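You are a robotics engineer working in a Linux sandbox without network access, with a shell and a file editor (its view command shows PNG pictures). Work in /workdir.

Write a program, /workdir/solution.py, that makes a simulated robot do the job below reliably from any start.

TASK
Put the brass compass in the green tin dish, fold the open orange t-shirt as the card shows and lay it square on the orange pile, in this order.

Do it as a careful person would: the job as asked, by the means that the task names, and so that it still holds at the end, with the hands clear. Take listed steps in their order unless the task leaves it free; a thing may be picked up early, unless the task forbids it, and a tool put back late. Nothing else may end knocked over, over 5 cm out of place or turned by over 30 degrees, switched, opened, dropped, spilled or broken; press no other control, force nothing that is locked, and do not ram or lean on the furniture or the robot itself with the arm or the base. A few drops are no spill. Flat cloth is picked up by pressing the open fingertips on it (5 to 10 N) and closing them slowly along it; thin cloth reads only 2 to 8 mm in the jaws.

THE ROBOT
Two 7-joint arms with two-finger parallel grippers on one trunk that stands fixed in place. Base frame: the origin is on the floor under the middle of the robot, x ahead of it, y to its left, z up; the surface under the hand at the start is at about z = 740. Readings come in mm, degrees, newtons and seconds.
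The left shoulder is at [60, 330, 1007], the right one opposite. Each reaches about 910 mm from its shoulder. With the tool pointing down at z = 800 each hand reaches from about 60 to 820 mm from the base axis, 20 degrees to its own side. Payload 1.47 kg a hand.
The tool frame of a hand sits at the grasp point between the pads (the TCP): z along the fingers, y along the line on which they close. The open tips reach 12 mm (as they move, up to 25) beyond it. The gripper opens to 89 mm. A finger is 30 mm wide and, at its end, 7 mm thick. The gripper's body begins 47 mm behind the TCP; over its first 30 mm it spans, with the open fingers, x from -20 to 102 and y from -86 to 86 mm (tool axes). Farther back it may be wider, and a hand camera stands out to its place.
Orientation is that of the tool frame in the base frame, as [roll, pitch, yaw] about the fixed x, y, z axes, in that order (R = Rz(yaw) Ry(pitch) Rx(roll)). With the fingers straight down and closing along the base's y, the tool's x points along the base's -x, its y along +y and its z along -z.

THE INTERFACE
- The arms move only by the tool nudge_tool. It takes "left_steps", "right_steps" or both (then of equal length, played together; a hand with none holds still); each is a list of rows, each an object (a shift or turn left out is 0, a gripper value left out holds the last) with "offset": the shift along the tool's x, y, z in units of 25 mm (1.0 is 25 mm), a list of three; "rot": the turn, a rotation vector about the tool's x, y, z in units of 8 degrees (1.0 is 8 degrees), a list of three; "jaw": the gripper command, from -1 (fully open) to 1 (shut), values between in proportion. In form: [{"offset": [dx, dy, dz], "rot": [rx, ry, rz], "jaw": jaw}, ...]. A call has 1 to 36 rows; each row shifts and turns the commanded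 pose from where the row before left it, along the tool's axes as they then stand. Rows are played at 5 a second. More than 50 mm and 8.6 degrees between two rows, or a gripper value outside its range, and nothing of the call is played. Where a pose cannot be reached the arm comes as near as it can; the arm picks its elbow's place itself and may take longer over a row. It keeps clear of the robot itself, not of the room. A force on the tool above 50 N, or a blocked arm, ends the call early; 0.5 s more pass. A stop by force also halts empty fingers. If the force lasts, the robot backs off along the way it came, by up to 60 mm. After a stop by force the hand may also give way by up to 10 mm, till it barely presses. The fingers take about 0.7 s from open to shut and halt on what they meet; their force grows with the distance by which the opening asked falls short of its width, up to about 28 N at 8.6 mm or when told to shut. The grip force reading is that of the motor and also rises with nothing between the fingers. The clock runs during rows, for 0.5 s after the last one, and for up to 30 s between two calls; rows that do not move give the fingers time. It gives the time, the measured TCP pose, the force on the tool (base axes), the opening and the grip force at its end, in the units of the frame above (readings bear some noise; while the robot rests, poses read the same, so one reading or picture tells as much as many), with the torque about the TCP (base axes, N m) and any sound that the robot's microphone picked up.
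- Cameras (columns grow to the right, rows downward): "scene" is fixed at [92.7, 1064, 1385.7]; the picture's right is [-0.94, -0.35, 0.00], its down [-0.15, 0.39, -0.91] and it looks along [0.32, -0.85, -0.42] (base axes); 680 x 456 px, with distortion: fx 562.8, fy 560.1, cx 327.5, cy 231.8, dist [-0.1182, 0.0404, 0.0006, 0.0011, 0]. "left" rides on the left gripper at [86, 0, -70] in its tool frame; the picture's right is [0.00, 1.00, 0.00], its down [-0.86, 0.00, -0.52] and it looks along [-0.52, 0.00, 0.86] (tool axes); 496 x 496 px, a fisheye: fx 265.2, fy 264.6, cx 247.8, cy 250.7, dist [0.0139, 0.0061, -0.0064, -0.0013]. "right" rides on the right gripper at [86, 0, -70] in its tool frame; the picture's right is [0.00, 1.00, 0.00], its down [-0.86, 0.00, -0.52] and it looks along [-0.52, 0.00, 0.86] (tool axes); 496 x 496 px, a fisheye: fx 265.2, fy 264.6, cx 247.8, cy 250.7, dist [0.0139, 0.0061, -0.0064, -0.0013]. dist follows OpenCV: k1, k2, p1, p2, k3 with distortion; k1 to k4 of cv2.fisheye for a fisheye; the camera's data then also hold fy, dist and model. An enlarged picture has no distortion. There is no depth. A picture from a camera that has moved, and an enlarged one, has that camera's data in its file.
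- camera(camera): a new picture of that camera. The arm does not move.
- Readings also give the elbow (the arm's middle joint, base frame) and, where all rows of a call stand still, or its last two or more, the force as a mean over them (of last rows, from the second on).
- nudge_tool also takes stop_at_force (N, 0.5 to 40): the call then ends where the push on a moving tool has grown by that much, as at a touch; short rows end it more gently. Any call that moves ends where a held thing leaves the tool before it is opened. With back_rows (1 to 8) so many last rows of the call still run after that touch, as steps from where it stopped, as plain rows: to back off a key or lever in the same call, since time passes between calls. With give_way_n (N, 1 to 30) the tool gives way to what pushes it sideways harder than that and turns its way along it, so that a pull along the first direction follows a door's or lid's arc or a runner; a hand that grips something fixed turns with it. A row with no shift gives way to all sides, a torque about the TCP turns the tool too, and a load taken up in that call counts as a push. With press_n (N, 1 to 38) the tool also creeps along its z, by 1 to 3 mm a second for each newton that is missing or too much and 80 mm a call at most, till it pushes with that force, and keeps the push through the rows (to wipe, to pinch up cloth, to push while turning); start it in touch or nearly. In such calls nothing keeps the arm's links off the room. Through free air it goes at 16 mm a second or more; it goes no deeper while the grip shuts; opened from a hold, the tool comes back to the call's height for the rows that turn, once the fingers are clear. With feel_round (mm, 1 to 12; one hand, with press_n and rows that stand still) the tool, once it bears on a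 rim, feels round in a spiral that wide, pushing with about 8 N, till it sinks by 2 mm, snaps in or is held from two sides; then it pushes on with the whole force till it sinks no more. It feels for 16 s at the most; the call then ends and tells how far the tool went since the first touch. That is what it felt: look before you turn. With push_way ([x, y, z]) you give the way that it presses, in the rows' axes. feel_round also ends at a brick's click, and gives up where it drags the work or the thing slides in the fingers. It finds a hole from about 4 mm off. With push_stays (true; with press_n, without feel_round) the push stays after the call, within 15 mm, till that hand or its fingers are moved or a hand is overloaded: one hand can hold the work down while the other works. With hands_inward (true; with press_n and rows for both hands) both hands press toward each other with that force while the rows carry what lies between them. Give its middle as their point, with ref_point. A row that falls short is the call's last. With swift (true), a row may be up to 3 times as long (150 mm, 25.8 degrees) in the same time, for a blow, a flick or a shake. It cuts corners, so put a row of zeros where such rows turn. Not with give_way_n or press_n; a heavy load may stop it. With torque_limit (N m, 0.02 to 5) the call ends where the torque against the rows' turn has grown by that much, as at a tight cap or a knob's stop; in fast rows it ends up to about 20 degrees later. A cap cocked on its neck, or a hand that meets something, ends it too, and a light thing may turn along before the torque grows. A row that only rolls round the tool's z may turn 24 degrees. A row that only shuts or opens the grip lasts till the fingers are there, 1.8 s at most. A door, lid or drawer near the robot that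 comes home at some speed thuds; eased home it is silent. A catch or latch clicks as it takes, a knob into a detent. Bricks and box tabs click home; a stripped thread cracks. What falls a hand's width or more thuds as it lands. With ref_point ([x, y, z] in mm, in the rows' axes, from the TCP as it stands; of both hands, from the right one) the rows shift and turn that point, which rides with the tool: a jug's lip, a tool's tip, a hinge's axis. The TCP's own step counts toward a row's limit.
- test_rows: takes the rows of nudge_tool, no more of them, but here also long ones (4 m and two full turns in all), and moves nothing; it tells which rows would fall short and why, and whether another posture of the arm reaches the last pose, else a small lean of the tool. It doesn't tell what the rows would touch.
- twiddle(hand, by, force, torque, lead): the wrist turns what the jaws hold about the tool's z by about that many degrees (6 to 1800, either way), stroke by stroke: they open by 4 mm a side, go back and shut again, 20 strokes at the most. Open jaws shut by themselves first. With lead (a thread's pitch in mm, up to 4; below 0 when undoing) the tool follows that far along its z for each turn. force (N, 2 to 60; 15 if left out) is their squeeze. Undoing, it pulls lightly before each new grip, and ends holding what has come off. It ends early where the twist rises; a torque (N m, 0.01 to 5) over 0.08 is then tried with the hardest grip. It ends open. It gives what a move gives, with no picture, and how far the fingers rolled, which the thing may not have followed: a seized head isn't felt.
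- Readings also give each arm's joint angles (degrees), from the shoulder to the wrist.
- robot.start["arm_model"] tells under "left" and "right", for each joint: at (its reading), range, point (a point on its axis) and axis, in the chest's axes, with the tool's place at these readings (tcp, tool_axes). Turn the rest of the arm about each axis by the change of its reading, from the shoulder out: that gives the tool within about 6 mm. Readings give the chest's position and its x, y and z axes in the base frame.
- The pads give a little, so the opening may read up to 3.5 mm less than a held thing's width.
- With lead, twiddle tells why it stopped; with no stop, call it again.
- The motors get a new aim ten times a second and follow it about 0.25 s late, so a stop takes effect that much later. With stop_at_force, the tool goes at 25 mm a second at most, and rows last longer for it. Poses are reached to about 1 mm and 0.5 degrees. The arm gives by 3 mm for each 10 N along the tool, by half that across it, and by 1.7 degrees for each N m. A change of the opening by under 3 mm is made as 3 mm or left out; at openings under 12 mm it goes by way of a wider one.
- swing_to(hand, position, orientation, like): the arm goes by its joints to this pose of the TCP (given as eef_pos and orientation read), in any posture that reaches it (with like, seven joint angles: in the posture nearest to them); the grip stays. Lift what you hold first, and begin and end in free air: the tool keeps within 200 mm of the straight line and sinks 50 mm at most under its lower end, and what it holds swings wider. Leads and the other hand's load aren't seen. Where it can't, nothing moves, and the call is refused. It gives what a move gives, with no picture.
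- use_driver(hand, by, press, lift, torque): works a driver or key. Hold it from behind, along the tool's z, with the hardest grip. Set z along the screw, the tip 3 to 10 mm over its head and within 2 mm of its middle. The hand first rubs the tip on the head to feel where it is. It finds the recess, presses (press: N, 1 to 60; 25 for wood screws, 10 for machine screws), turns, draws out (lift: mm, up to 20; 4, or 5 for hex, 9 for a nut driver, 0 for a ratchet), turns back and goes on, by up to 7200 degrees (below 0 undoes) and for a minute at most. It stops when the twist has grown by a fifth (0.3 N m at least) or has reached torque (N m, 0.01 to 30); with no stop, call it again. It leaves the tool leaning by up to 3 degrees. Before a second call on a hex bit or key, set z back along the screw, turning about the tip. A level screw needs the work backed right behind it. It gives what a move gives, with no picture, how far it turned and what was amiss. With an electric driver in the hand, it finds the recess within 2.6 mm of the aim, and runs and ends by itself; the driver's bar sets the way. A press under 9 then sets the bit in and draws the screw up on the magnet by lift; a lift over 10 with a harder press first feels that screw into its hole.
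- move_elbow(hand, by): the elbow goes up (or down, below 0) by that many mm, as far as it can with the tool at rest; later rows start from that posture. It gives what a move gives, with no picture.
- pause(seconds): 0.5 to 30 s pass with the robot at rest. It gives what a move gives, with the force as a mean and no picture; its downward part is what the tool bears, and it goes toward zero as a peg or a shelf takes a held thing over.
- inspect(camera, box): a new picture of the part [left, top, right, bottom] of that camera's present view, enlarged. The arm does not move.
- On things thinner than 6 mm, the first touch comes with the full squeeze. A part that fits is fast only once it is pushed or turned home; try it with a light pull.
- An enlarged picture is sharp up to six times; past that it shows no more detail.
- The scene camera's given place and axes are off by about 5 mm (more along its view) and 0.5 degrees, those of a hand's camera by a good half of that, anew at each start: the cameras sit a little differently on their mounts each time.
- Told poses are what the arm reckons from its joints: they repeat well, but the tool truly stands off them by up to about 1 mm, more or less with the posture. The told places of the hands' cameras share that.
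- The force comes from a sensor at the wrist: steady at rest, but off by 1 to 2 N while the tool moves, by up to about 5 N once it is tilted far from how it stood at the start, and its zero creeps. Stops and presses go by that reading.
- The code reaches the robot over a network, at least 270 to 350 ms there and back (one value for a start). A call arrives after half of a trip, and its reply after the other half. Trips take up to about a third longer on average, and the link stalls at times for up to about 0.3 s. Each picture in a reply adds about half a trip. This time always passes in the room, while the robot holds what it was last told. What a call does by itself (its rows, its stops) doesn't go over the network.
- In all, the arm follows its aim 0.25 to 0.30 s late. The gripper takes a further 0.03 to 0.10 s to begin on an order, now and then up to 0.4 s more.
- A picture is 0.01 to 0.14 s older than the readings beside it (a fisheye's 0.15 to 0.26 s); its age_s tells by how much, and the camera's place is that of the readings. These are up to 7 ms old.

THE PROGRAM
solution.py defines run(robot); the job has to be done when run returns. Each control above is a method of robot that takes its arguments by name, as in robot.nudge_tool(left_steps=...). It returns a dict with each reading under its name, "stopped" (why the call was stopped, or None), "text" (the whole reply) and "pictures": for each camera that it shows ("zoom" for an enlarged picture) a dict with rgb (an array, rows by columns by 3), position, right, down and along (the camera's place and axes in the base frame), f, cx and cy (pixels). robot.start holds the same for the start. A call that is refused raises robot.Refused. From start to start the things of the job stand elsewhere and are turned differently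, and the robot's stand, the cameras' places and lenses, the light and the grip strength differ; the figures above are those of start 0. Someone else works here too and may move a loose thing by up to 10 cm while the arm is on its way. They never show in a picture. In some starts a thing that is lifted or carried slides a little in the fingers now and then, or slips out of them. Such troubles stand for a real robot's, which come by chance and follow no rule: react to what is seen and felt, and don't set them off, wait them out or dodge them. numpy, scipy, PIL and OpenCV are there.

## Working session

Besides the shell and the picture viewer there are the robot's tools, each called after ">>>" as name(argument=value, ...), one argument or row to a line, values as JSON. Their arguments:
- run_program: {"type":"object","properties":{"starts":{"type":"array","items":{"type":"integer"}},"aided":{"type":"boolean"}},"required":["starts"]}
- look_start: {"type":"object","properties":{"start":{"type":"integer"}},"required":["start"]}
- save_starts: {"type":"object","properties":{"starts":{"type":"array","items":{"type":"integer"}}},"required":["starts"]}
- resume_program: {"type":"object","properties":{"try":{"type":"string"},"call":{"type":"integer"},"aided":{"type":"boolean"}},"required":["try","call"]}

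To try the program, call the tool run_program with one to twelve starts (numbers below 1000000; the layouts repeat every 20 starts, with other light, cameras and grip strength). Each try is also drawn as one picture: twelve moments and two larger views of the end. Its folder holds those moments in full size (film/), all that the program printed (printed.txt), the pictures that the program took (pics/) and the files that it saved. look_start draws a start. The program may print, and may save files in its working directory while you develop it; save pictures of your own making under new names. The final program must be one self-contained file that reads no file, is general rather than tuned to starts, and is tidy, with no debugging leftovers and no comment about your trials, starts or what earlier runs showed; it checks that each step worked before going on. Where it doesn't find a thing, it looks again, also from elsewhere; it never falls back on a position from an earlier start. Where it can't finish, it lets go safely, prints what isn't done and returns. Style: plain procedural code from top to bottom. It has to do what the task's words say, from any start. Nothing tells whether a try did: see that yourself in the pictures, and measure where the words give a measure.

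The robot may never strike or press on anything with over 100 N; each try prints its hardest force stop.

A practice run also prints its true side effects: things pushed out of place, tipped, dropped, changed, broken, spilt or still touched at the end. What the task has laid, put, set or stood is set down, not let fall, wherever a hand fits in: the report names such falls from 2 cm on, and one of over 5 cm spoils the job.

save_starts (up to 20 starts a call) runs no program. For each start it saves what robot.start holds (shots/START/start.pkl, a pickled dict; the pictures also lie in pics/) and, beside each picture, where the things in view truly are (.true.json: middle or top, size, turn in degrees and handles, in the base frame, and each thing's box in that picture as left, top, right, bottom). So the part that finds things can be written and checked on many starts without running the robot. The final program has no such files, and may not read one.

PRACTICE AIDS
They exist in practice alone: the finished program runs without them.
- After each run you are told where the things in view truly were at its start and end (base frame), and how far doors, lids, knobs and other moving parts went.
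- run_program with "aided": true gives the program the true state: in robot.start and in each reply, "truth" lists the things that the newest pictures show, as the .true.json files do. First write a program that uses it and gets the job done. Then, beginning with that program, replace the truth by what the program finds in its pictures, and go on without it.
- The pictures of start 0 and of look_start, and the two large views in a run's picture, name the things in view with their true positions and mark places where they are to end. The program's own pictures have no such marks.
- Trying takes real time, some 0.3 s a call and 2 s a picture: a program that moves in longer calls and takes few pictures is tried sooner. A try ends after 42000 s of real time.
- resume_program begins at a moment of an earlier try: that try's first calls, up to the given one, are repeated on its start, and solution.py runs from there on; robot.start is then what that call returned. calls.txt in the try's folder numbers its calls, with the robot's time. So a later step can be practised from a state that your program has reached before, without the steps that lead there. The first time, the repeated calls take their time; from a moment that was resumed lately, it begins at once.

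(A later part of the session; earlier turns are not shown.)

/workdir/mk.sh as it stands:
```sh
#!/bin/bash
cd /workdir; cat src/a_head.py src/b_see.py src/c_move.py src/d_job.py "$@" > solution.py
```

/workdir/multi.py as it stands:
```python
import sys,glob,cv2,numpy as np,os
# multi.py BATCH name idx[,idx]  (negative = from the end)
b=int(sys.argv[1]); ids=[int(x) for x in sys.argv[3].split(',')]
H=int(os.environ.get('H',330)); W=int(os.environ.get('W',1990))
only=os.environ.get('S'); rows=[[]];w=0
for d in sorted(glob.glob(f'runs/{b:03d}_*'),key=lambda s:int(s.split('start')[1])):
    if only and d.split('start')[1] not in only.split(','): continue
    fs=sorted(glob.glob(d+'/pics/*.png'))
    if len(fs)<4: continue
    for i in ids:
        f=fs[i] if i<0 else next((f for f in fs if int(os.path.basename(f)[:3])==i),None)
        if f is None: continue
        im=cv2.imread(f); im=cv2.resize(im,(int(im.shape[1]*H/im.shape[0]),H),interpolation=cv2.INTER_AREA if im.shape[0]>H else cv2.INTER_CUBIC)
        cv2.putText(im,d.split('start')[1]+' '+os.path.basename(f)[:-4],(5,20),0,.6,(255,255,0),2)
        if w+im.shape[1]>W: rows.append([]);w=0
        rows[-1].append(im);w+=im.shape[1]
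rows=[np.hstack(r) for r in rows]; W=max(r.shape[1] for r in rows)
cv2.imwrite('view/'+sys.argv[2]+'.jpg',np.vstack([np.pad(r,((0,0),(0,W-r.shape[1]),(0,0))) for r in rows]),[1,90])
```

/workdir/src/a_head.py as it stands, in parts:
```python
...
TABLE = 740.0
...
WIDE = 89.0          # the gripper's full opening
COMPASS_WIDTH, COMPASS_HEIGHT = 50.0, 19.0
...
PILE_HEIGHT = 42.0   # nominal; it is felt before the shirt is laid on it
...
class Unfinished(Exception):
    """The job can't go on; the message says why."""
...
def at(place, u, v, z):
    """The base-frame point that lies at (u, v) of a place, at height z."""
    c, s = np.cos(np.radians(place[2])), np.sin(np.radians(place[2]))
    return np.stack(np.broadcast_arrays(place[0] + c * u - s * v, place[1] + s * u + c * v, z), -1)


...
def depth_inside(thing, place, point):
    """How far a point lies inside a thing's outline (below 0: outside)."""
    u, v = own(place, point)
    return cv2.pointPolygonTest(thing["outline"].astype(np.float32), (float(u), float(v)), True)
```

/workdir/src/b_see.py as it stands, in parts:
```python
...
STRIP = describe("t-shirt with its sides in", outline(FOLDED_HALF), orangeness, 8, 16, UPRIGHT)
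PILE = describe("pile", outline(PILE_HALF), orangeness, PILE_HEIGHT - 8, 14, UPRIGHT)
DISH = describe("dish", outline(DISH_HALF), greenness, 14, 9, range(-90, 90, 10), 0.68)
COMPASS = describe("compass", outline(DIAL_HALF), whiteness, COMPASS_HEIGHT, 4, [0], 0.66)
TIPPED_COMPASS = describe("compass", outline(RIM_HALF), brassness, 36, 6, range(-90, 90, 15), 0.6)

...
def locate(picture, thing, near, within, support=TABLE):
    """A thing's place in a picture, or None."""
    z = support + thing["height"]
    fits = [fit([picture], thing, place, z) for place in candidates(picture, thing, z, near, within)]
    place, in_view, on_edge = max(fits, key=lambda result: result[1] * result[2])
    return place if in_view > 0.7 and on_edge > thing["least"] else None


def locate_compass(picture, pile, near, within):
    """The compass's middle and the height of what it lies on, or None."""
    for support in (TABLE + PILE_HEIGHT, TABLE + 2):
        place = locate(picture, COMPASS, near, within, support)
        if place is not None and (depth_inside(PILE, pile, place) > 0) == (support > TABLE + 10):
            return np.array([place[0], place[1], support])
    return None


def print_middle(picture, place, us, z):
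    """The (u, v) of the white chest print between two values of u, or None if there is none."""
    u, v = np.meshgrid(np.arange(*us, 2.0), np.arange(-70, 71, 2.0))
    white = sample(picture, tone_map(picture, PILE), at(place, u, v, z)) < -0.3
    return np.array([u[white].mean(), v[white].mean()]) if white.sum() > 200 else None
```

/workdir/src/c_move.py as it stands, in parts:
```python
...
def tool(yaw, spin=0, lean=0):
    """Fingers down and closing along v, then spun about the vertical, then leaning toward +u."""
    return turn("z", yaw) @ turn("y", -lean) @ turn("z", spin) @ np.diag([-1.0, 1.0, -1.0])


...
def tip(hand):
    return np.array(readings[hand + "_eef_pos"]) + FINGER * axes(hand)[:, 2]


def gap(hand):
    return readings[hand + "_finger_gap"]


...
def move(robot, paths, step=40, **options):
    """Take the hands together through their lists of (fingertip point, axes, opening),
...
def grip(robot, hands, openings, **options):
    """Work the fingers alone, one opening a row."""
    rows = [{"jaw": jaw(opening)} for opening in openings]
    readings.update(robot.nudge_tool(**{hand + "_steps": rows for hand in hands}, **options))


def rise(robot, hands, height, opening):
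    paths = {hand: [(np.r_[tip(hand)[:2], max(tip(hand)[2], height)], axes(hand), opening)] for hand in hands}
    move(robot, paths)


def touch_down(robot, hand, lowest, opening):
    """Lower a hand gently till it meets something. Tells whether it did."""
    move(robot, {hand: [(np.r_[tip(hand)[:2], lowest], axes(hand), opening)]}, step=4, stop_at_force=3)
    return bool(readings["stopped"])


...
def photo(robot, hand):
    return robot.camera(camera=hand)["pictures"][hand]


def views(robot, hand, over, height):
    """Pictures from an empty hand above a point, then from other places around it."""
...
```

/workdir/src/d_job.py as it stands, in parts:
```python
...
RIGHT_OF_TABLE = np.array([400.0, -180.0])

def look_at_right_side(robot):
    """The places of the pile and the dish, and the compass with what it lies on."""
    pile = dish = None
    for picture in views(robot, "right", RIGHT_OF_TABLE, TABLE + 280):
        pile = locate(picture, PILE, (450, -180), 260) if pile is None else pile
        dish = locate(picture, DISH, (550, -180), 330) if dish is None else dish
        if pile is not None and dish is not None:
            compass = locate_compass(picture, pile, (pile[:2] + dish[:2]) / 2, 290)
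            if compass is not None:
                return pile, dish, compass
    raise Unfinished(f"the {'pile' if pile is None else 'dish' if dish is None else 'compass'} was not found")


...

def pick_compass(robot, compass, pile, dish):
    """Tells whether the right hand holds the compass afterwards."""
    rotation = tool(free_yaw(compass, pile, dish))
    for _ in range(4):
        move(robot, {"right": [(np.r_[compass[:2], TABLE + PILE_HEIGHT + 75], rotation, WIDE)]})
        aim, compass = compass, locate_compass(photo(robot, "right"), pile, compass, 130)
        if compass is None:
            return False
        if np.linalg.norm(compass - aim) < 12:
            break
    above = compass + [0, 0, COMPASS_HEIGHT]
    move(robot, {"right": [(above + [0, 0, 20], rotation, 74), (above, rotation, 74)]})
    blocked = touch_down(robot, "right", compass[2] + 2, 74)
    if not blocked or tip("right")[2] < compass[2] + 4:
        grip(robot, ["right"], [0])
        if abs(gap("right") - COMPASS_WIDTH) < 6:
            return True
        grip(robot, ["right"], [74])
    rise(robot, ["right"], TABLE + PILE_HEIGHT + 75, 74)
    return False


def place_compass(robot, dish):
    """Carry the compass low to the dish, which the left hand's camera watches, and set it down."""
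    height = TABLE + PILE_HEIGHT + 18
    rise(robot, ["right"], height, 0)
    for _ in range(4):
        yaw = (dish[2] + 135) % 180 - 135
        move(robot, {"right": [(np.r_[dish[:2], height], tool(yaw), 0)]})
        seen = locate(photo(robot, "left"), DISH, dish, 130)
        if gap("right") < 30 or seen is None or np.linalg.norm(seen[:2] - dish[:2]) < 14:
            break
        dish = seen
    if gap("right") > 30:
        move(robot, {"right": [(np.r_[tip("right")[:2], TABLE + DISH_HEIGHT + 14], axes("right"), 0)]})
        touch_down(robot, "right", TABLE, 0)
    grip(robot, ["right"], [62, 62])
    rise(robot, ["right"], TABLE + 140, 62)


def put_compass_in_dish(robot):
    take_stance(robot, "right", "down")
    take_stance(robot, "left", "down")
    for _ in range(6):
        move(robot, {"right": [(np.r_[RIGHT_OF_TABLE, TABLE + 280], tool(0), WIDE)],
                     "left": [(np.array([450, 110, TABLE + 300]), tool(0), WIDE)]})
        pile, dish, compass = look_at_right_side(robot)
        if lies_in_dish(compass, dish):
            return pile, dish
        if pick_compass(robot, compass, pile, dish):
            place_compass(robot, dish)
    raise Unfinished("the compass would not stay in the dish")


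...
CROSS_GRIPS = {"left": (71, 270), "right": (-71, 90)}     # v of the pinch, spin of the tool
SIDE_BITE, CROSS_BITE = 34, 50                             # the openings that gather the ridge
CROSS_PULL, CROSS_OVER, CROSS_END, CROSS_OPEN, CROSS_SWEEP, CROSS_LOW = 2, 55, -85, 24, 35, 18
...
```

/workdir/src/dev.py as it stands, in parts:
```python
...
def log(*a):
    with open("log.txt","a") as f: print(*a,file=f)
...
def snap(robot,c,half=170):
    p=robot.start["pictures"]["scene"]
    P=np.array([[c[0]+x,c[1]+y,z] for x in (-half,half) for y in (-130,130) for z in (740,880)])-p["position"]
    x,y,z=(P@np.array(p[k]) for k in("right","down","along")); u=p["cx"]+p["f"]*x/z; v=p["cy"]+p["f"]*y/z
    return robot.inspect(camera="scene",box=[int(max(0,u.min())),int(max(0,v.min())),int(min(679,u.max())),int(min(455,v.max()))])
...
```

```bash
cd /workdir; python3 - <<'E'
s=open('src/b_see.py').read()
s=s.replace("range(-90, 90, 15), 0.6)","range(-90, 90, 15))")
a=s.index("def locate_compass"); b=s.index("def print_middle")
s=s[:a]+'''def locate_compass(picture, look, pile, near, within):
    """The compass's place and the height of what it lies on, as (x, y, yaw, z), or None."""
    for support in (TABLE + PILE_HEIGHT, TABLE + 2):
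        place = locate(picture, look, near, within, support)
        if place is not None and (depth_inside(PILE, pile, place) > 0) == (support > TABLE + 10):
            return np.r_[place, support]
    return None


'''+s[b:]
open('src/b_see.py','w').write(s)
s=open('src/d_job.py').read()
a=s.index("def look_at_right_side"); b=s.index("def place_compass")
s=s[:a]+'''def look_at_right_side(robot, pile=None):
    """The places of the pile, the dish and the compass, and which look the compass has."""
    dish = None
    for look, within in ((COMPASS, 290), (TIPPED_COMPASS, 140)):
        for picture in views(robot, "right", RIGHT_OF_TABLE, TABLE + 280):
            pile = locate(picture, PILE, (450, -180), 260) if pile is None else pile
            dish = locate(picture, DISH, (550, -180), 330) if dish is None else dish
            if pile is not None and dish is not None:
                compass = locate_compass(picture, look, pile, 0.4 * pile + 0.6 * dish, within)
                if compass is not None:
                    return pile, dish, compass, look
    raise Unfinished(f"the {'pile' if pile is None else 'dish' if dish is None else 'compass'} was not found")


def lies_in_dish(compass, dish):
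    return depth_inside(DISH, dish, compass) > COMPASS_WIDTH / 2 - 2


def easy_yaw(yaw):
    """Of the two yaws that close the fingers along the same line, the one that suits the right wrist."""
    return (yaw + 135) % 180 - 135


def free_yaw(compass, pile, dish):
    """The yaw nearest to straight at which both fingers come down clear of the pile's and the dish's edges."""
    def clearance(yaw):
        fingers = at((compass[0], compass[1], yaw), 0, np.array([-40, 40]), 0)
        room = [abs(depth_inside(DISH, dish, finger)) for finger in fingers]
        if compass[3] < TABLE + 10:
            room += [-depth_inside(PILE, pile, finger) for finger in fingers]
        return min(room + [22])
    return max((0, -30, 30, -60, -90), key=clearance)


def pick_compass(robot, compass, look, pile, dish):
    """Tells whether the right hand holds the compass afterwards."""
    hover = TABLE + PILE_HEIGHT + 75
    for _ in range(4):
        rotation = tool(free_yaw(compass, pile, dish) if look is COMPASS else easy_yaw(compass[2]))
        move(robot, {"right": [(at(compass, 0, 0, hover), rotation, WIDE)]})
        aim, compass = compass, locate_compass(photo(robot, "right"), look, pile, compass, 130)
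        if compass is None:
            return False
        if np.linalg.norm(compass[:2] - aim[:2]) < 12:
            break
    top = compass[3] + look["height"]
    move(robot, {"right": [(at(compass, 0, 0, z), rotation, 74) for z in (top + 20, top)]})
    blocked = touch_down(robot, "right", compass[3] + 2, 74)
    if not blocked or tip("right")[2] < top - 14:
        grip(robot, ["right"], [0])
        if abs(gap("right") - COMPASS_WIDTH) < 6:
            return True
        grip(robot, ["right"], [74])
    rise(robot, ["right"], hover, 74)
    return False


'''+s[b:]
s=s.replace('''        yaw = (dish[2] + 135) % 180 - 135
        move(robot, {"right": [(np.r_[dish[:2], height], tool(yaw), 0)]})''','''        move(robot, {"right": [(at(dish, 0, 0, height), tool(easy_yaw(dish[2])), 0)]})''')
s=s.replace('''        pile, dish, compass = look_at_right_side(robot)
''','''        pile, dish, compass, look = look_at_right_side(robot)
''').replace("pick_compass(robot, compass, pile, dish):\n            place","pick_compass(robot, compass, look, pile, dish):\n            place")
open('src/d_job.py','w').write(s)
E
cat > exp/v2.py <<'E'
def variant(robot,k):
    global CROSS_BITE,CROSS_GRIPS,CROSS_SWEEP,CROSS_OVER
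    if k in (2,3): CROSS_BITE=40
    if k in (4,5): CROSS_BITE=60
    if k in (6,7): CROSS_GRIPS={"left":(62,270),"right":(-62,90)}
    if k in (10,11): CROSS_SWEEP=5
E
./mk.sh src/dev.py exp/v2.py; python3 -c "import solution"; cat exp/f.py | head -120
```

```text
def things(r,name): return [t for t in r["truth"] if t["name"]==name]
def top_pile(r): return max(things(r,"folded orange t-shirt"),key=lambda t:t["centre"][2])
def compass(robot):
    c=np.array(truth(robot.start,"brass compass")["centre"]); d=truth(robot.start,"green tin dish"); q=np.array(d["centre"])
    R=ori(0); Q=ori(d["yaw"]+90)
    move(tag="c1",right=[([c[0],c[1],880],R,72),([c[0],c[1],807],R,72)])
    still(["right"],[0])
    move(tag="c2",right=[([c[0],c[1],860],R,0),([q[0],q[1],860],Q,0),([q[0],q[1],780],Q,0)])
    move(tag="c3",step=4,right=[([q[0],q[1],770],Q,0)])
    still(["right"],[62,62])
    move(tag="c4",right=[([q[0],q[1],880],Q,62),([430,-180,950],R,62)])
US=dict(left=402,right=20); SG=dict(left=1,right=-1)
def side(F,a,v0,sg,inw,out,H,gap=34,dz=0,pull=4,du=0,sweep=35,pics=True,bulge=0,US=US,lean=None):
    if lean is None:
        far=max(np.hypot(*(F(US["left"]+du,v0-sg*dv,0)[:2]-[60,330]))+z*.2 for dv,z in((inw,H),(inw-out-sweep,80)))
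        lean=float(np.clip((far-690)/6,0,20)); log("lean",lean)
    O=dict(left=ori(a,lean),right=ori(a-180))
    def W(h,dv,z,g=0,k=1): return (F(US[h]+k*(SG[h]*pull/2+du),v0-sg*dv,742+z+dz)-25*O[h][:,2],O[h],g)
    if dz: move(tag="over",**{h:[W(h,0,60,gap,0),W(h,0,0,gap,0)] for h in HANDS})
    else:
        r=pinch(gap,steps=(),**{h:(F(US[h],v0,743),O[h]) for h in HANDS}); print("gaps",r["left_finger_gap"],r["right_finger_gap"])
    move(tag="up",step=25,**{h:[W(h,5,25,k=.2),W(h,inw*.8,H*.9),W(h,inw,H)+(3,)] for h in HANDS})
    if pics: table_zoom()
    move(tag="down",step=20,**{h:[W(h,inw-out*.55,(H-12)*.45+12+bulge),W(h,inw-out+15,25),W(h,inw-out,12)+(2,)] for h in HANDS})
    if pics: table_zoom()
    move(tag="open",step=10,**{h:[W(h,inw-out,12,16)+(3,),W(h,inw-out-sweep,14,16)] for h in HANDS})
    move(tag="away",**{h:[W(h,inw-out-sweep,100,34)] for h in HANDS})
def ready(a):
    swing("right",[330,-60,930],ori(a-180),[45,-5,0,130,0,55,40])
    swing("left",[620,230,930],ori(a),[-20,25,35,95,-20,65,-150])
def across(a,lean):
    swing("right",[450,-60,930],ori(a+90,lean),[36,17,0,101,16,56,111])
    swing("left",[480,300,930],ori(a+270,lean),[10,-4,0,126,18,54,98])
def last(F,a,pile,u0=222,vh=68,lean=0,lean2=15,gap=50,H=245,dz=0,pull=4,over=25,sweep=35,pics=True,edge=0):
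    O=lambda h,a,l: ori(a+(270 if h=="left" else 90),l)
    def W(G,b,h,u,z,l,g=0,k=1):
        R=O(h,b,l)
        if G is not F: R=Rz(b)@Ry(-float(np.clip((G(u,0,0)[0]-400)/10,0,20)))@Rz(-b)@R
        return (G(u,SG[h]*(vh+k*pull/2),z+dz)-R[:,2]*25,R,g)
    if dz: move(tag="over",**{h:[W(F,a,h,u0,820,lean,gap,0),W(F,a,h,u0,742,lean,gap,0)] for h in HANDS})
    else:
        r=pinch(gap,steps=(),**{h:(F(u0,SG[h]*vh,747),O(h,a,lean)) for h in HANDS}); print("gaps",r["left_finger_gap"],r["right_finger_gap"])
    move(tag="up3",step=20,**{h:[W(F,a,h,u0,742+H,(lean+lean2)/2)] for h in HANDS})
    if pics: table_zoom()
    b=pile["yaw"]+90; c=np.array(pile["centre"])*[1,1,0]
    G=lambda u,v,z: c+Rz(b)@np.array([u,v,z])
    L=207
    move(tag="carry",step=25,**{h:[W(F,a,h,u0,782+H-10,lean2),W(G,b,h,114+over,782+H-10,lean2),W(G,b,h,114+over,782+L,lean2)] for h in HANDS})
    if pics: pile_zoom(c)
    e=-114+edge+18
    move(tag="down3",step=18,**{h:[W(G,b,h,e+20,782+34,lean2),W(G,b,h,e,782+18,lean2)+(2,)] for h in HANDS})
    if pics: pile_zoom(c)
    move(tag="open3",step=10,**{h:[W(G,b,h,e,782+18,lean2,24)+(3,),W(G,b,h,e-sweep,782+22,lean2,24)] for h in HANDS})
    move(tag="away3",**{h:[W(G,b,h,e-sweep+5,782+70,lean2,24),W(G,b,h,0,782+200,lean2,24)] for h in HANDS})
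    if pics: pile_zoom(c); cam("left"); cam("right")
def pile_zoom(c):
    p=S["robot"].start["pictures"]["scene"]
    P=np.array([[c[0]+x,c[1]+y,z] for x in (-160,170) for y in (-130,130) for z in (740,900)])
    u,v=project(p,P)
    return zoom("scene",[max(0,u.min()),max(0,v.min()),min(679,u.max()),min(455,v.max())])
def room(r,F):
    # how far the right fold may end to the right (v)
    P=[]
    for t in things(r,"folded orange t-shirt")+things(r,"green tin dish"):
        for i in(-.5,.5):
            for j in(-.5,.5): P.append(np.array(t["centre"])+Rz(t["yaw"])@[i*t["size"][0],j*t["size"][1],0])
    o=F(0,0,0); v=F(0,1,0)-o
    return max((p-o)@v for p in P)
def shifted(F,du,dv): return lambda u,v,z: F(u+du,v+dv,z)

def fit_frame(pairs):
    A=np.array([p[0] for p in pairs],float); B=np.array([p[1][:2] for p in pairs],float)
    a0,b0=A.mean(0),B.mean(0); A=A-a0; B=B-b0
    t=np.arctan2((A[:,0]*B[:,1]-A[:,1]*B[:,0]).sum(),(A*B).sum()); a=np.degrees(t)
    o=np.r_[b0,0]-Rz(a)@np.r_[a0,0]
    return (lambda u,v,z: o+Rz(a)@np.array([u,v,z],float)),a
def report(tag,F,r):
    t=truth(r,"orange t-shirt"); o=F(0,0,0); U=F(1,0,0)-o; V=F(0,1,0)-o
    print(tag,*["(%.0f %.0f %.0f)"%((p-o)@U,(p-o)@V,p[2]) for p in np.array(t["own_corners"]+[t["neck"]])],"top",t["top_z"])
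def overview():
    move(tag="ov",left=[([420,230,1080],pose("left")[1],89)],right=[([330,-150,950],pose("right")[1],34)])
    return cam("left")
```

```bash
cd /workdir; cat >> src/dev.py <<'E'
_move=move
SNAP={"on":True,"n":0,"pile":None}
_fop=fold_onto_pile
def fold_onto_pile(robot,strip,overview,pile,*a):
    SNAP["n"]=0; SNAP["pile"]=pile; log("   STRIP",*np.round(strip,1)); return _fop(robot,strip,overview,pile,*a)
def move(robot,paths,*a,**k):
    import sys
    r=_move(robot,paths,*a,**k)
    if SNAP["on"] and sys._getframe(1).f_code.co_name=="fold_onto_pile":
        SNAP["n"]+=1
        if SNAP["n"] in (2,3): snap(robot,SNAP["pile"],190)
    return r
E
./mk.sh src/dev.py exp/v2.py; python3 -c "import solution"
```

```text
(no output)
```

>>> run_program(
  starts=[40,41,42,43,44,45,46,47,48,49,50,51],
  aided=true,
)

```text
start 40: the program ran to its end; ended at 173 s after 73 calls; force stops 0; side effects: none; picture: runs/013_start40/film.png
truly, at the start (base frame, mm): brass compass middle [410.0, -119.0, 791.0], turned -60.0 degrees; compass dish top [671.0, -208.0, 744.0], turned -109.0 degrees; orange t-shirt middle [503.0, 269.0, 742.0], its own corners (two of the hem, then the upper outer ends) [[253.0, 406.0, 742.0], [293.0, 76.0, 742.0], [647.0, 32.0, 743.0], [587.0, 533.0, 743.0]], the middle of its top edge [704.0, 293.0, 742.0], 100% lying open; folded orange t-shirt middle [415.0, -124.0, 771.0], turned -84.0 degrees; folded orange t-shirt middle [427.0, -115.0, 750.0], turned -86.0 degrees; green tin dish middle [671.0, -208.0, 750.0], turned -109.0 degrees; folding card middle [853.0, 77.0, 873.0], turned -90.0 degrees
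truly, at the end (base frame, mm): brass compass middle [670.0, -204.0, 753.0], turned -81.0 degrees; compass dish top [671.0, -208.0, 744.0], turned -109.0 degrees; orange t-shirt middle [418.0, -122.0, 795.0], its own corners (two of the hem, then the upper outer ends) [[504.0, -74.0, 793.0], [511.0, -156.0, 786.0], [456.0, -114.0, 788.0], [482.0, -156.0, 803.0]], the middle of its top edge [529.0, -97.0, 781.0], 29% lying open; folded orange t-shirt middle [415.0, -124.0, 771.0], turned -84.0 degrees; folded orange t-shirt middle [427.0, -115.0, 750.0], turned -86.0 degrees; green tin dish middle [671.0, -208.0, 750.0], turned -109.0 degrees
Not done: fold the t-shirt and lay it square on the pile (an edge of the folded t-shirt is 16 mm off the pile's).

start 41: the program ran to its end; ended at 156 s after 71 calls; force stops 0; side effects: none; picture: runs/013_start41/film.png
truly, at the start (base frame, mm): brass compass middle [354.0, -209.0, 791.0], turned -58.0 degrees; compass dish top [596.0, -239.0, 744.0], turned -113.0 degrees; orange t-shirt middle [471.0, 166.0, 742.0], its own corners (two of the hem, then the upper outer ends) [[221.0, 303.0, 742.0], [262.0, -28.0, 742.0], [616.0, -71.0, 743.0], [554.0, 430.0, 743.0]], the middle of its top edge [672.0, 191.0, 742.0], 100% lying open; folded orange t-shirt middle [359.0, -213.0, 771.0], turned -82.0 degrees; folded orange t-shirt middle [371.0, -202.0, 750.0], turned -84.0 degrees; green tin dish middle [596.0, -239.0, 750.0], turned -113.0 degrees; folding card middle [785.0, -140.0, 873.0], turned -92.0 degrees
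truly, at the end (base frame, mm): brass compass middle [598.0, -243.0, 753.0], turned -82.0 degrees; compass dish top [596.0, -239.0, 744.0], turned -113.0 degrees; orange t-shirt middle [356.0, -209.0, 793.0], its own corners (two of the hem, then the upper outer ends) [[458.0, -120.0, 788.0], [470.0, -234.0, 790.0], [401.0, -197.0, 786.0], [400.0, -259.0, 796.0]], the middle of its top edge [459.0, -179.0, 789.0], 29% lying open; folded orange t-shirt middle [359.0, -213.0, 771.0], turned -82.0 degrees; folded orange t-shirt middle [371.0, -203.0, 750.0], turned -84.0 degrees; green tin dish middle [596.0, -239.0, 750.0], turned -113.0 degrees
Done: the compass is in the dish and the folded t-shirt lies on the pile.

start 42: the program ran to its end; ended at 163 s after 71 calls; force stops 0; side effects: none; picture: runs/013_start42/film.png
truly, at the start (base frame, mm): brass compass middle [425.0, -266.0, 791.0], turned -44.0 degrees; compass dish top [649.0, -274.0, 744.0], turned -80.0 degrees; orange t-shirt middle [512.0, 180.0, 742.0], its own corners (two of the hem, then the upper outer ends) [[262.0, 317.0, 742.0], [303.0, -14.0, 742.0], [657.0, -56.0, 743.0], [595.0, 444.0, 743.0]], the middle of its top edge [713.0, 205.0, 742.0], 100% lying open; folded orange t-shirt middle [431.0, -269.0, 771.0], turned -68.0 degrees; folded orange t-shirt middle [439.0, -261.0, 750.0], turned -70.0 degrees; green tin dish middle [649.0, -274.0, 750.0], turned -80.0 degrees
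truly, at the end (base frame, mm): brass compass middle [647.0, -275.0, 753.0], turned -34.0 degrees; compass dish top [649.0, -274.0, 744.0], turned -80.0 degrees; orange t-shirt middle [436.0, -265.0, 794.0], its own corners (two of the hem, then the upper outer ends) [[509.0, -178.0, 786.0], [534.0, -257.0, 793.0], [479.0, -235.0, 786.0], [498.0, -291.0, 796.0]], the middle of its top edge [534.0, -217.0, 780.0], 29% lying open; folded orange t-shirt middle [431.0, -269.0, 771.0], turned -68.0 degrees; folded orange t-shirt middle [439.0, -261.0, 750.0], turned -70.0 degrees; green tin dish middle [649.0, -274.0, 750.0], turned -80.0 degrees
Done: the compass is in the dish and the folded t-shirt lies on the pile.

start 43: the program ran to its end; ended at 163 s after 71 calls; force stops 0; side effects: none; picture: runs/013_start43/film.png
truly, at the start (base frame, mm): brass compass middle [445.0, -240.0, 791.0], turned -65.0 degrees; compass dish top [684.0, -304.0, 744.0], turned -92.0 degrees; orange t-shirt middle [553.0, 149.0, 742.0], its own corners (two of the hem, then the upper outer ends) [[304.0, 287.0, 742.0], [343.0, -43.0, 742.0], [696.0, -88.0, 743.0], [637.0, 413.0, 743.0]], the middle of its top edge [754.0, 173.0, 742.0], 100% lying open; folded orange t-shirt middle [450.0, -244.0, 771.0], turned -88.0 degrees; folded orange t-shirt middle [460.0, -240.0, 750.0], turned -91.0 degrees; green tin dish middle [684.0, -304.0, 750.0], turned -92.0 degrees
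truly, at the end (base frame, mm): brass compass middle [685.0, -304.0, 753.0], turned -66.0 degrees; compass dish top [684.0, -304.0, 744.0], turned -92.0 degrees; orange t-shirt middle [459.0, -241.0, 794.0], its own corners (two of the hem, then the upper outer ends) [[559.0, -183.0, 793.0], [566.0, -301.0, 786.0], [501.0, -236.0, 795.0], [505.0, -286.0, 794.0]], the middle of its top edge [570.0, -229.0, 781.0], 29% lying open; folded orange t-shirt middle [450.0, -244.0, 771.0], turned -88.0 degrees; folded orange t-shirt middle [460.0, -240.0, 750.0], turned -91.0 degrees; green tin dish middle [684.0, -304.0, 750.0], turned -92.0 degrees
Done: the compass is in the dish and the folded t-shirt lies on the pile.

start 44: the program ran to its end; ended at 159 s after 71 calls; force stops 0; side effects: none; picture: runs/013_start44/film.png
truly, at the start (base frame, mm): brass compass middle [378.0, -116.0, 791.0], turned -68.0 degrees; compass dish top [597.0, -225.0, 744.0], turned -96.0 degrees; orange t-shirt middle [455.0, 203.0, 742.0], its own corners (two of the hem, then the upper outer ends) [[206.0, 342.0, 742.0], [244.0, 11.0, 742.0], [597.0, -35.0, 743.0], [541.0, 466.0, 743.0]], the middle of its top edge [657.0, 225.0, 742.0], 100% lying open; green tin dish middle [597.0, -225.0, 750.0], turned -96.0 degrees; folded orange t-shirt middle [383.0, -121.0, 771.0], turned -92.0 degrees; folded orange t-shirt middle [393.0, -119.0, 750.0], turned -94.0 degrees; folding card middle [785.0, -140.0, 873.0], turned -95.0 degrees
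truly, at the end (base frame, mm): brass compass middle [597.0, -222.0, 753.0], turned -73.0 degrees; compass dish top [597.0, -225.0, 744.0], turned -96.0 degrees; orange t-shirt middle [380.0, -122.0, 794.0], its own corners (two of the hem, then the upper outer ends) [[487.0, -72.0, 787.0], [478.0, -179.0, 787.0], [428.0, -117.0, 786.0], [422.0, -177.0, 799.0]], the middle of its top edge [492.0, -120.0, 783.0], 28% lying open; folded orange t-shirt middle [383.0, -121.0, 771.0], turned -92.0 degrees; folded orange t-shirt middle [393.0, -119.0, 750.0], turned -94.0 degrees; green tin dish middle [597.0, -225.0, 750.0], turned -96.0 degrees
Done: the compass is in the dish and the folded t-shirt lies on the pile.

start 45: the program ran to its end; ended at 164 s after 71 calls; force stops 0; side effects: none; picture: runs/013_start45/film.png
truly, at the start (base frame, mm): brass compass middle [394.0, -259.0, 791.0], turned -59.0 degrees; compass dish top [669.0, -198.0, 744.0], turned -97.0 degrees; orange t-shirt middle [521.0, 166.0, 742.0], its own corners (two of the hem, then the upper outer ends) [[271.0, 303.0, 742.0], [312.0, -28.0, 742.0], [666.0, -71.0, 743.0], [604.0, 431.0, 743.0]], the middle of its top edge [722.0, 191.0, 742.0], 100% lying open; folded orange t-shirt middle [399.0, -263.0, 771.0], turned -83.0 degrees; folded orange t-shirt middle [411.0, -254.0, 750.0], turned -86.0 degrees; green tin dish middle [669.0, -198.0, 750.0], turned -97.0 degrees
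truly, at the end (base frame, mm): brass compass middle [669.0, -200.0, 753.0], turned -66.0 degrees; compass dish top [669.0, -198.0, 744.0], turned -97.0 degrees; orange t-shirt middle [390.0, -267.0, 793.0], its own corners (two of the hem, then the upper outer ends) [[494.0, -208.0, 791.0], [500.0, -285.0, 792.0], [430.0, -224.0, 792.0], [427.0, -300.0, 794.0]], the middle of its top edge [492.0, -249.0, 789.0], 28% lying open; folded orange t-shirt middle [399.0, -263.0, 771.0], turned -83.0 degrees; folded orange t-shirt middle [411.0, -254.0, 750.0], turned -86.0 degrees; green tin dish middle [669.0, -198.0, 750.0], turned -97.0 degrees
Done: the compass is in the dish and the folded t-shirt lies on the pile.

start 46: the program ran to its end; ended at 159 s after 71 calls; force stops 0; side effects: none; picture: runs/013_start46/film.png
truly, at the start (base frame, mm): brass compass middle [380.0, -145.0, 791.0], turned -69.0 degrees; compass dish top [597.0, -192.0, 744.0], turned -101.0 degrees; orange t-shirt middle [471.0, 216.0, 742.0], its own corners (two of the hem, then the upper outer ends) [[221.0, 353.0, 742.0], [262.0, 22.0, 742.0], [616.0, -21.0, 743.0], [554.0, 480.0, 743.0]], the middle of its top edge [672.0, 241.0, 742.0], 100% lying open; folded orange t-shirt middle [384.0, -150.0, 771.0], turned -93.0 degrees; folded orange t-shirt middle [394.0, -150.0, 750.0], turned -95.0 degrees; green tin dish middle [597.0, -192.0, 750.0], turned -101.0 degrees; folding card middle [771.0, -163.0, 873.0], turned -90.0 degrees
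truly, at the end (base frame, mm): brass compass middle [598.0, -190.0, 753.0], turned -80.0 degrees; compass dish top [597.0, -192.0, 744.0], turned -101.0 degrees; orange t-shirt middle [380.0, -148.0, 793.0], its own corners (two of the hem, then the upper outer ends) [[486.0, -90.0, 786.0], [485.0, -183.0, 793.0], [447.0, -126.0, 787.0], [422.0, -196.0, 799.0]], the middle of its top edge [489.0, -140.0, 786.0], 29% lying open; folded orange t-shirt middle [384.0, -150.0, 771.0], turned -93.0 degrees; folded orange t-shirt middle [394.0, -150.0, 750.0], turned -95.0 degrees; green tin dish middle [597.0, -192.0, 750.0], turned -101.0 degrees; folding card middle [771.0, -163.0, 873.0], turned -90.0 degrees
Done: the compass is in the dish and the folded t-shirt lies on the pile.

start 47: the program ran to its end; ended at 170 s after 71 calls; force stops 0; side effects: none; picture: runs/013_start47/film.png
truly, at the start (base frame, mm): brass compass middle [398.0, -258.0, 791.0], turned -60.0 degrees; compass dish top [628.0, -244.0, 744.0], turned -96.0 degrees; orange t-shirt middle [521.0, 166.0, 742.0], its own corners (two of the hem, then the upper outer ends) [[271.0, 303.0, 742.0], [312.0, -28.0, 742.0], [666.0, -71.0, 743.0], [604.0, 431.0, 743.0]], the middle of its top edge [722.0, 191.0, 742.0], 100% lying open; folded orange t-shirt middle [403.0, -262.0, 771.0], turned -84.0 degrees; folded orange t-shirt middle [415.0, -254.0, 750.0], turned -86.0 degrees; green tin dish middle [628.0, -244.0, 750.0], turned -96.0 degrees; folding card middle [832.0, -181.0, 873.0], turned -87.0 degrees
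truly, at the end (base frame, mm): brass compass middle [627.0, -239.0, 753.0], turned -67.0 degrees; compass dish top [628.0, -244.0, 744.0], turned -96.0 degrees; orange t-shirt middle [397.0, -264.0, 793.0], its own corners (two of the hem, then the upper outer ends) [[508.0, -216.0, 796.0], [509.0, -290.0, 791.0], [448.0, -256.0, 787.0], [423.0, -300.0, 794.0]], the middle of its top edge [502.0, -238.0, 792.0], 27% lying open; folded orange t-shirt middle [403.0, -262.0, 771.0], turned -84.0 degrees; folded orange t-shirt middle [415.0, -254.0, 750.0], turned -86.0 degrees; green tin dish middle [628.0, -244.0, 750.0], turned -96.0 degrees
Done: the compass is in the dish and the folded t-shirt lies on the pile.

start 48: the program ran to its end; ended at 167 s after 71 calls; force stops 0; side effects: none; picture: runs/013_start48/film.png
truly, at the start (base frame, mm): brass compass middle [420.0, -151.0, 791.0], turned -76.0 degrees; compass dish top [650.0, -165.0, 744.0], turned -89.0 degrees; orange t-shirt middle [521.0, 216.0, 742.0], its own corners (two of the hem, then the upper outer ends) [[271.0, 353.0, 742.0], [312.0, 22.0, 742.0], [666.0, -21.0, 743.0], [604.0, 481.0, 743.0]], the middle of its top edge [722.0, 241.0, 742.0], 100% lying open; folded orange t-shirt middle [424.0, -157.0, 771.0], turned -100.0 degrees; folded orange t-shirt middle [433.0, -159.0, 750.0], turned -102.0 degrees; green tin dish middle [650.0, -165.0, 750.0], turned -89.0 degrees
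truly, at the end (base frame, mm): brass compass middle [652.0, -163.0, 753.0], turned -72.0 degrees; compass dish top [650.0, -165.0, 744.0], turned -89.0 degrees; orange t-shirt middle [421.0, -159.0, 794.0], its own corners (two of the hem, then the upper outer ends) [[534.0, -140.0, 794.0], [515.0, -212.0, 796.0], [472.0, -156.0, 787.0], [463.0, -211.0, 799.0]], the middle of its top edge [531.0, -172.0, 791.0], 28% lying open; folded orange t-shirt middle [424.0, -156.0, 771.0], turned -100.0 degrees; folded orange t-shirt middle [433.0, -159.0, 750.0], turned -102.0 degrees; green tin dish middle [650.0, -165.0, 750.0], turned -89.0 degrees
Done: the compass is in the dish and the folded t-shirt lies on the pile.

start 49: the program ran to its end; ended at 162 s after 71 calls; force stops 0; side effects: none; picture: runs/013_start49/film.png
truly, at the start (base frame, mm): brass compass middle [380.0, -172.0, 791.0], turned -67.0 degrees; compass dish top [598.0, -186.0, 744.0], turned -85.0 degrees; orange t-shirt middle [471.0, 216.0, 742.0], its own corners (two of the hem, then the upper outer ends) [[221.0, 353.0, 742.0], [262.0, 22.0, 742.0], [616.0, -21.0, 743.0], [554.0, 480.0, 743.0]], the middle of its top edge [672.0, 241.0, 742.0], 100% lying open; folded orange t-shirt middle [385.0, -177.0, 771.0], turned -91.0 degrees; folded orange t-shirt middle [395.0, -175.0, 750.0], turned -93.0 degrees; green tin dish middle [598.0, -186.0, 750.0], turned -85.0 degrees; folding card middle [779.0, -138.0, 873.0], turned -91.0 degrees
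truly, at the end (base frame, mm): brass compass middle [595.0, -189.0, 753.0], turned -60.0 degrees; compass dish top [598.0, -186.0, 744.0], turned -85.0 degrees; orange t-shirt middle [388.0, -168.0, 793.0], its own corners (two of the hem, then the upper outer ends) [[494.0, -133.0, 791.0], [487.0, -221.0, 795.0], [438.0, -140.0, 797.0], [428.0, -219.0, 803.0]], the middle of its top edge [498.0, -159.0, 788.0], 28% lying open; folded orange t-shirt middle [385.0, -177.0, 771.0], turned -91.0 degrees; folded orange t-shirt middle [395.0, -175.0, 750.0], turned -93.0 degrees; green tin dish middle [598.0, -186.0, 750.0], turned -85.0 degrees; folding card middle [779.0, -138.0, 873.0], turned -91.0 degrees
Done: the compass is in the dish and the folded t-shirt lies on the pile.

start 50: the program ran to its end; ended at 162 s after 71 calls; force stops 0; side effects: none; picture: runs/013_start50/film.png
truly, at the start (base frame, mm): brass compass middle [366.0, -224.0, 791.0], turned -50.0 degrees; compass dish top [595.0, -183.0, 744.0], turned -100.0 degrees; orange t-shirt middle [455.0, 223.0, 742.0], its own corners (two of the hem, then the upper outer ends) [[204.0, 359.0, 742.0], [246.0, 29.0, 742.0], [601.0, -13.0, 743.0], [537.0, 488.0, 743.0]], the middle of its top edge [656.0, 248.0, 742.0], 100% lying open; folded orange t-shirt middle [371.0, -227.0, 771.0], turned -74.0 degrees; folded orange t-shirt middle [381.0, -216.0, 750.0], turned -77.0 degrees; green tin dish middle [595.0, -183.0, 750.0], turned -100.0 degrees; folding card middle [784.0, -115.0, 873.0], turned -89.0 degrees
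truly, at the end (base frame, mm): brass compass middle [594.0, -188.0, 753.0], turned -59.0 degrees; compass dish top [595.0, -183.0, 744.0], turned -100.0 degrees; orange t-shirt middle [373.0, -219.0, 793.0], its own corners (two of the hem, then the upper outer ends) [[455.0, -153.0, 788.0], [476.0, -246.0, 786.0], [420.0, -201.0, 786.0], [426.0, -244.0, 794.0]], the middle of its top edge [480.0, -175.0, 775.0], 29% lying open; folded orange t-shirt middle [372.0, -227.0, 771.0], turned -74.0 degrees; folded orange t-shirt middle [381.0, -216.0, 750.0], turned -77.0 degrees; green tin dish middle [595.0, -183.0, 750.0], turned -100.0 degrees
Done: the compass is in the dish and the folded t-shirt lies on the pile.

start 51: the program ran to its end; ended at 163 s after 71 calls; force stops 0; side effects: none; picture: runs/013_start51/film.png
truly, at the start (base frame, mm): brass compass middle [405.0, -257.0, 791.0], turned -62.0 degrees; compass dish top [631.0, -222.0, 744.0], turned -78.0 degrees; orange t-shirt middle [521.0, 216.0, 742.0], its own corners (two of the hem, then the upper outer ends) [[271.0, 353.0, 742.0], [312.0, 22.0, 742.0], [666.0, -21.0, 743.0], [604.0, 481.0, 743.0]], the middle of its top edge [722.0, 241.0, 742.0], 100% lying open; green tin dish middle [631.0, -222.0, 750.0], turned -78.0 degrees; folded orange t-shirt middle [410.0, -261.0, 771.0], turned -86.0 degrees; folded orange t-shirt middle [422.0, -255.0, 750.0], turned -89.0 degrees; folding card middle [851.0, -7.0, 873.0], turned -91.0 degrees
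truly, at the end (base frame, mm): brass compass middle [627.0, -221.0, 753.0], turned -50.0 degrees; compass dish top [631.0, -222.0, 744.0], turned -78.0 degrees; orange t-shirt middle [415.0, -259.0, 794.0], its own corners (two of the hem, then the upper outer ends) [[529.0, -218.0, 797.0], [535.0, -299.0, 788.0], [460.0, -243.0, 787.0], [434.0, -293.0, 794.0]], the middle of its top edge [517.0, -242.0, 793.0], 27% lying open; folded orange t-shirt middle [410.0, -261.0, 771.0], turned -86.0 degrees; folded orange t-shirt middle [422.0, -255.0, 750.0], turned -89.0 degrees; green tin dish middle [631.0, -222.0, 750.0], turned -78.0 degrees
Done: the compass is in the dish and the folded t-shirt lies on the pile.
```

```bash
cd /workdir; python3 rect.py 13 -1; for d in runs/013_*; do echo $d $(grep "final top" $d/log.txt); done; ls runs/013_start40/pics | grep png | tr '\n' ' '; python3 multi.py 13 b -2
```

```text
runs/013_start40 final top 815.0 pile_top 780.3 pile [ 423.7 -126.4 6.9] centre [-5. 5.] corners [[86.0, 42.0], [83.0, -40.0], [34.0, 8.0], [54.0, -36.0]] neck [108. 17.]
runs/013_start41 final top 812.0 pile_top 780.6 pile [ 364.6 -210.2 9. ] centre [-8. 3.] corners [[106.0, 75.0], [100.0, -40.0], [38.0, 7.0], [27.0, -54.0]] neck [98. 16.]
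runs/013_start42 final top 813.0 pile_top 777.2 pile [ 436.4 -266.6 21.9] centre [0. 2.] corners [[100.0, 55.0], [94.0, -27.0], [51.0, 14.0], [48.0, -46.0]] neck [109. 10.]
runs/013_start43 final top 815.0 pile_top 780.4 pile [ 456.9 -244.1 2.2] centre [2. 3.] corners [[104.0, 57.0], [107.0, -61.0], [44.0, 6.0], [46.0, -44.0]] neck [114. 11.]
runs/013_start44 final top 814.0 pile_top 780.7 pile [ 390.4 -122.1 -1.4] centre [-10. -0.] corners [[95.0, 52.0], [89.0, -55.0], [37.0, 6.0], [33.0, -54.0]] neck [102. 5.]
runs/013_start45 final top 815.0 pile_top 779.7 pile [ 405.4 -263.8 6.8] centre [-16. -1.] corners [[95.0, 45.0], [91.0, -32.0], [29.0, 37.0], [17.0, -39.0]] neck [88. 4.]
runs/013_start46 final top 814.0 pile_top 780.3 pile [ 388.9 -150.7 -2.2] centre [-9. 2.] corners [[95.0, 64.0], [97.0, -29.0], [57.0, 27.0], [35.0, -44.0]] neck [100. 15.]
runs/013_start47 final top 814.0 pile_top 780.3 pile [ 409. -262.9 6.6] centre [-12. 0.] corners [[104.0, 35.0], [96.0, -38.0], [40.0, 2.0], [10.0, -38.0]] neck [95. 14.]
runs/013_start48 final top 814.0 pile_top 780.1 pile [ 427.4 -156.8 -9.6] centre [-6. -3.] corners [[102.0, 34.0], [96.0, -40.0], [44.0, 8.0], [44.0, -47.0]] neck [105. 2.]
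runs/013_start49 final top 813.0 pile_top 780.8 pile [ 395.4 -172.7 -0.6] centre [-7. 5.] corners [[98.0, 41.0], [92.0, -47.0], [42.0, 33.0], [33.0, -46.0]] neck [102. 15.]
runs/013_start50 final top 813.0 pile_top 780.2 pile [ 377.1 -222. 16. ] centre [-3. 4.] corners [[94.0, 45.0], [88.0, -50.0], [47.0, 8.0], [41.0, -35.0]] neck [112. 17.]
runs/013_start51 final top 815.0 pile_top 777.8 pile [ 422.1 -260.8 3.9] centre [-7. 2.] corners [[110.0, 35.0], [110.0, -46.0], [39.0, 15.0], [10.0, -33.0]] neck [96. 12.]
000_left.png 000_right.png 000_scene.png 005_right.png 007_right.png 015_left.png 023_right.png 031_left.png 034_left.png 035_right.png 047_left.png 049_left.png 051_right.png 064_left.png 066_right.png 072_left.png 073_right.png 081_zoom.png 083_zoom.png 091_zoom.png 093_right.png 
```

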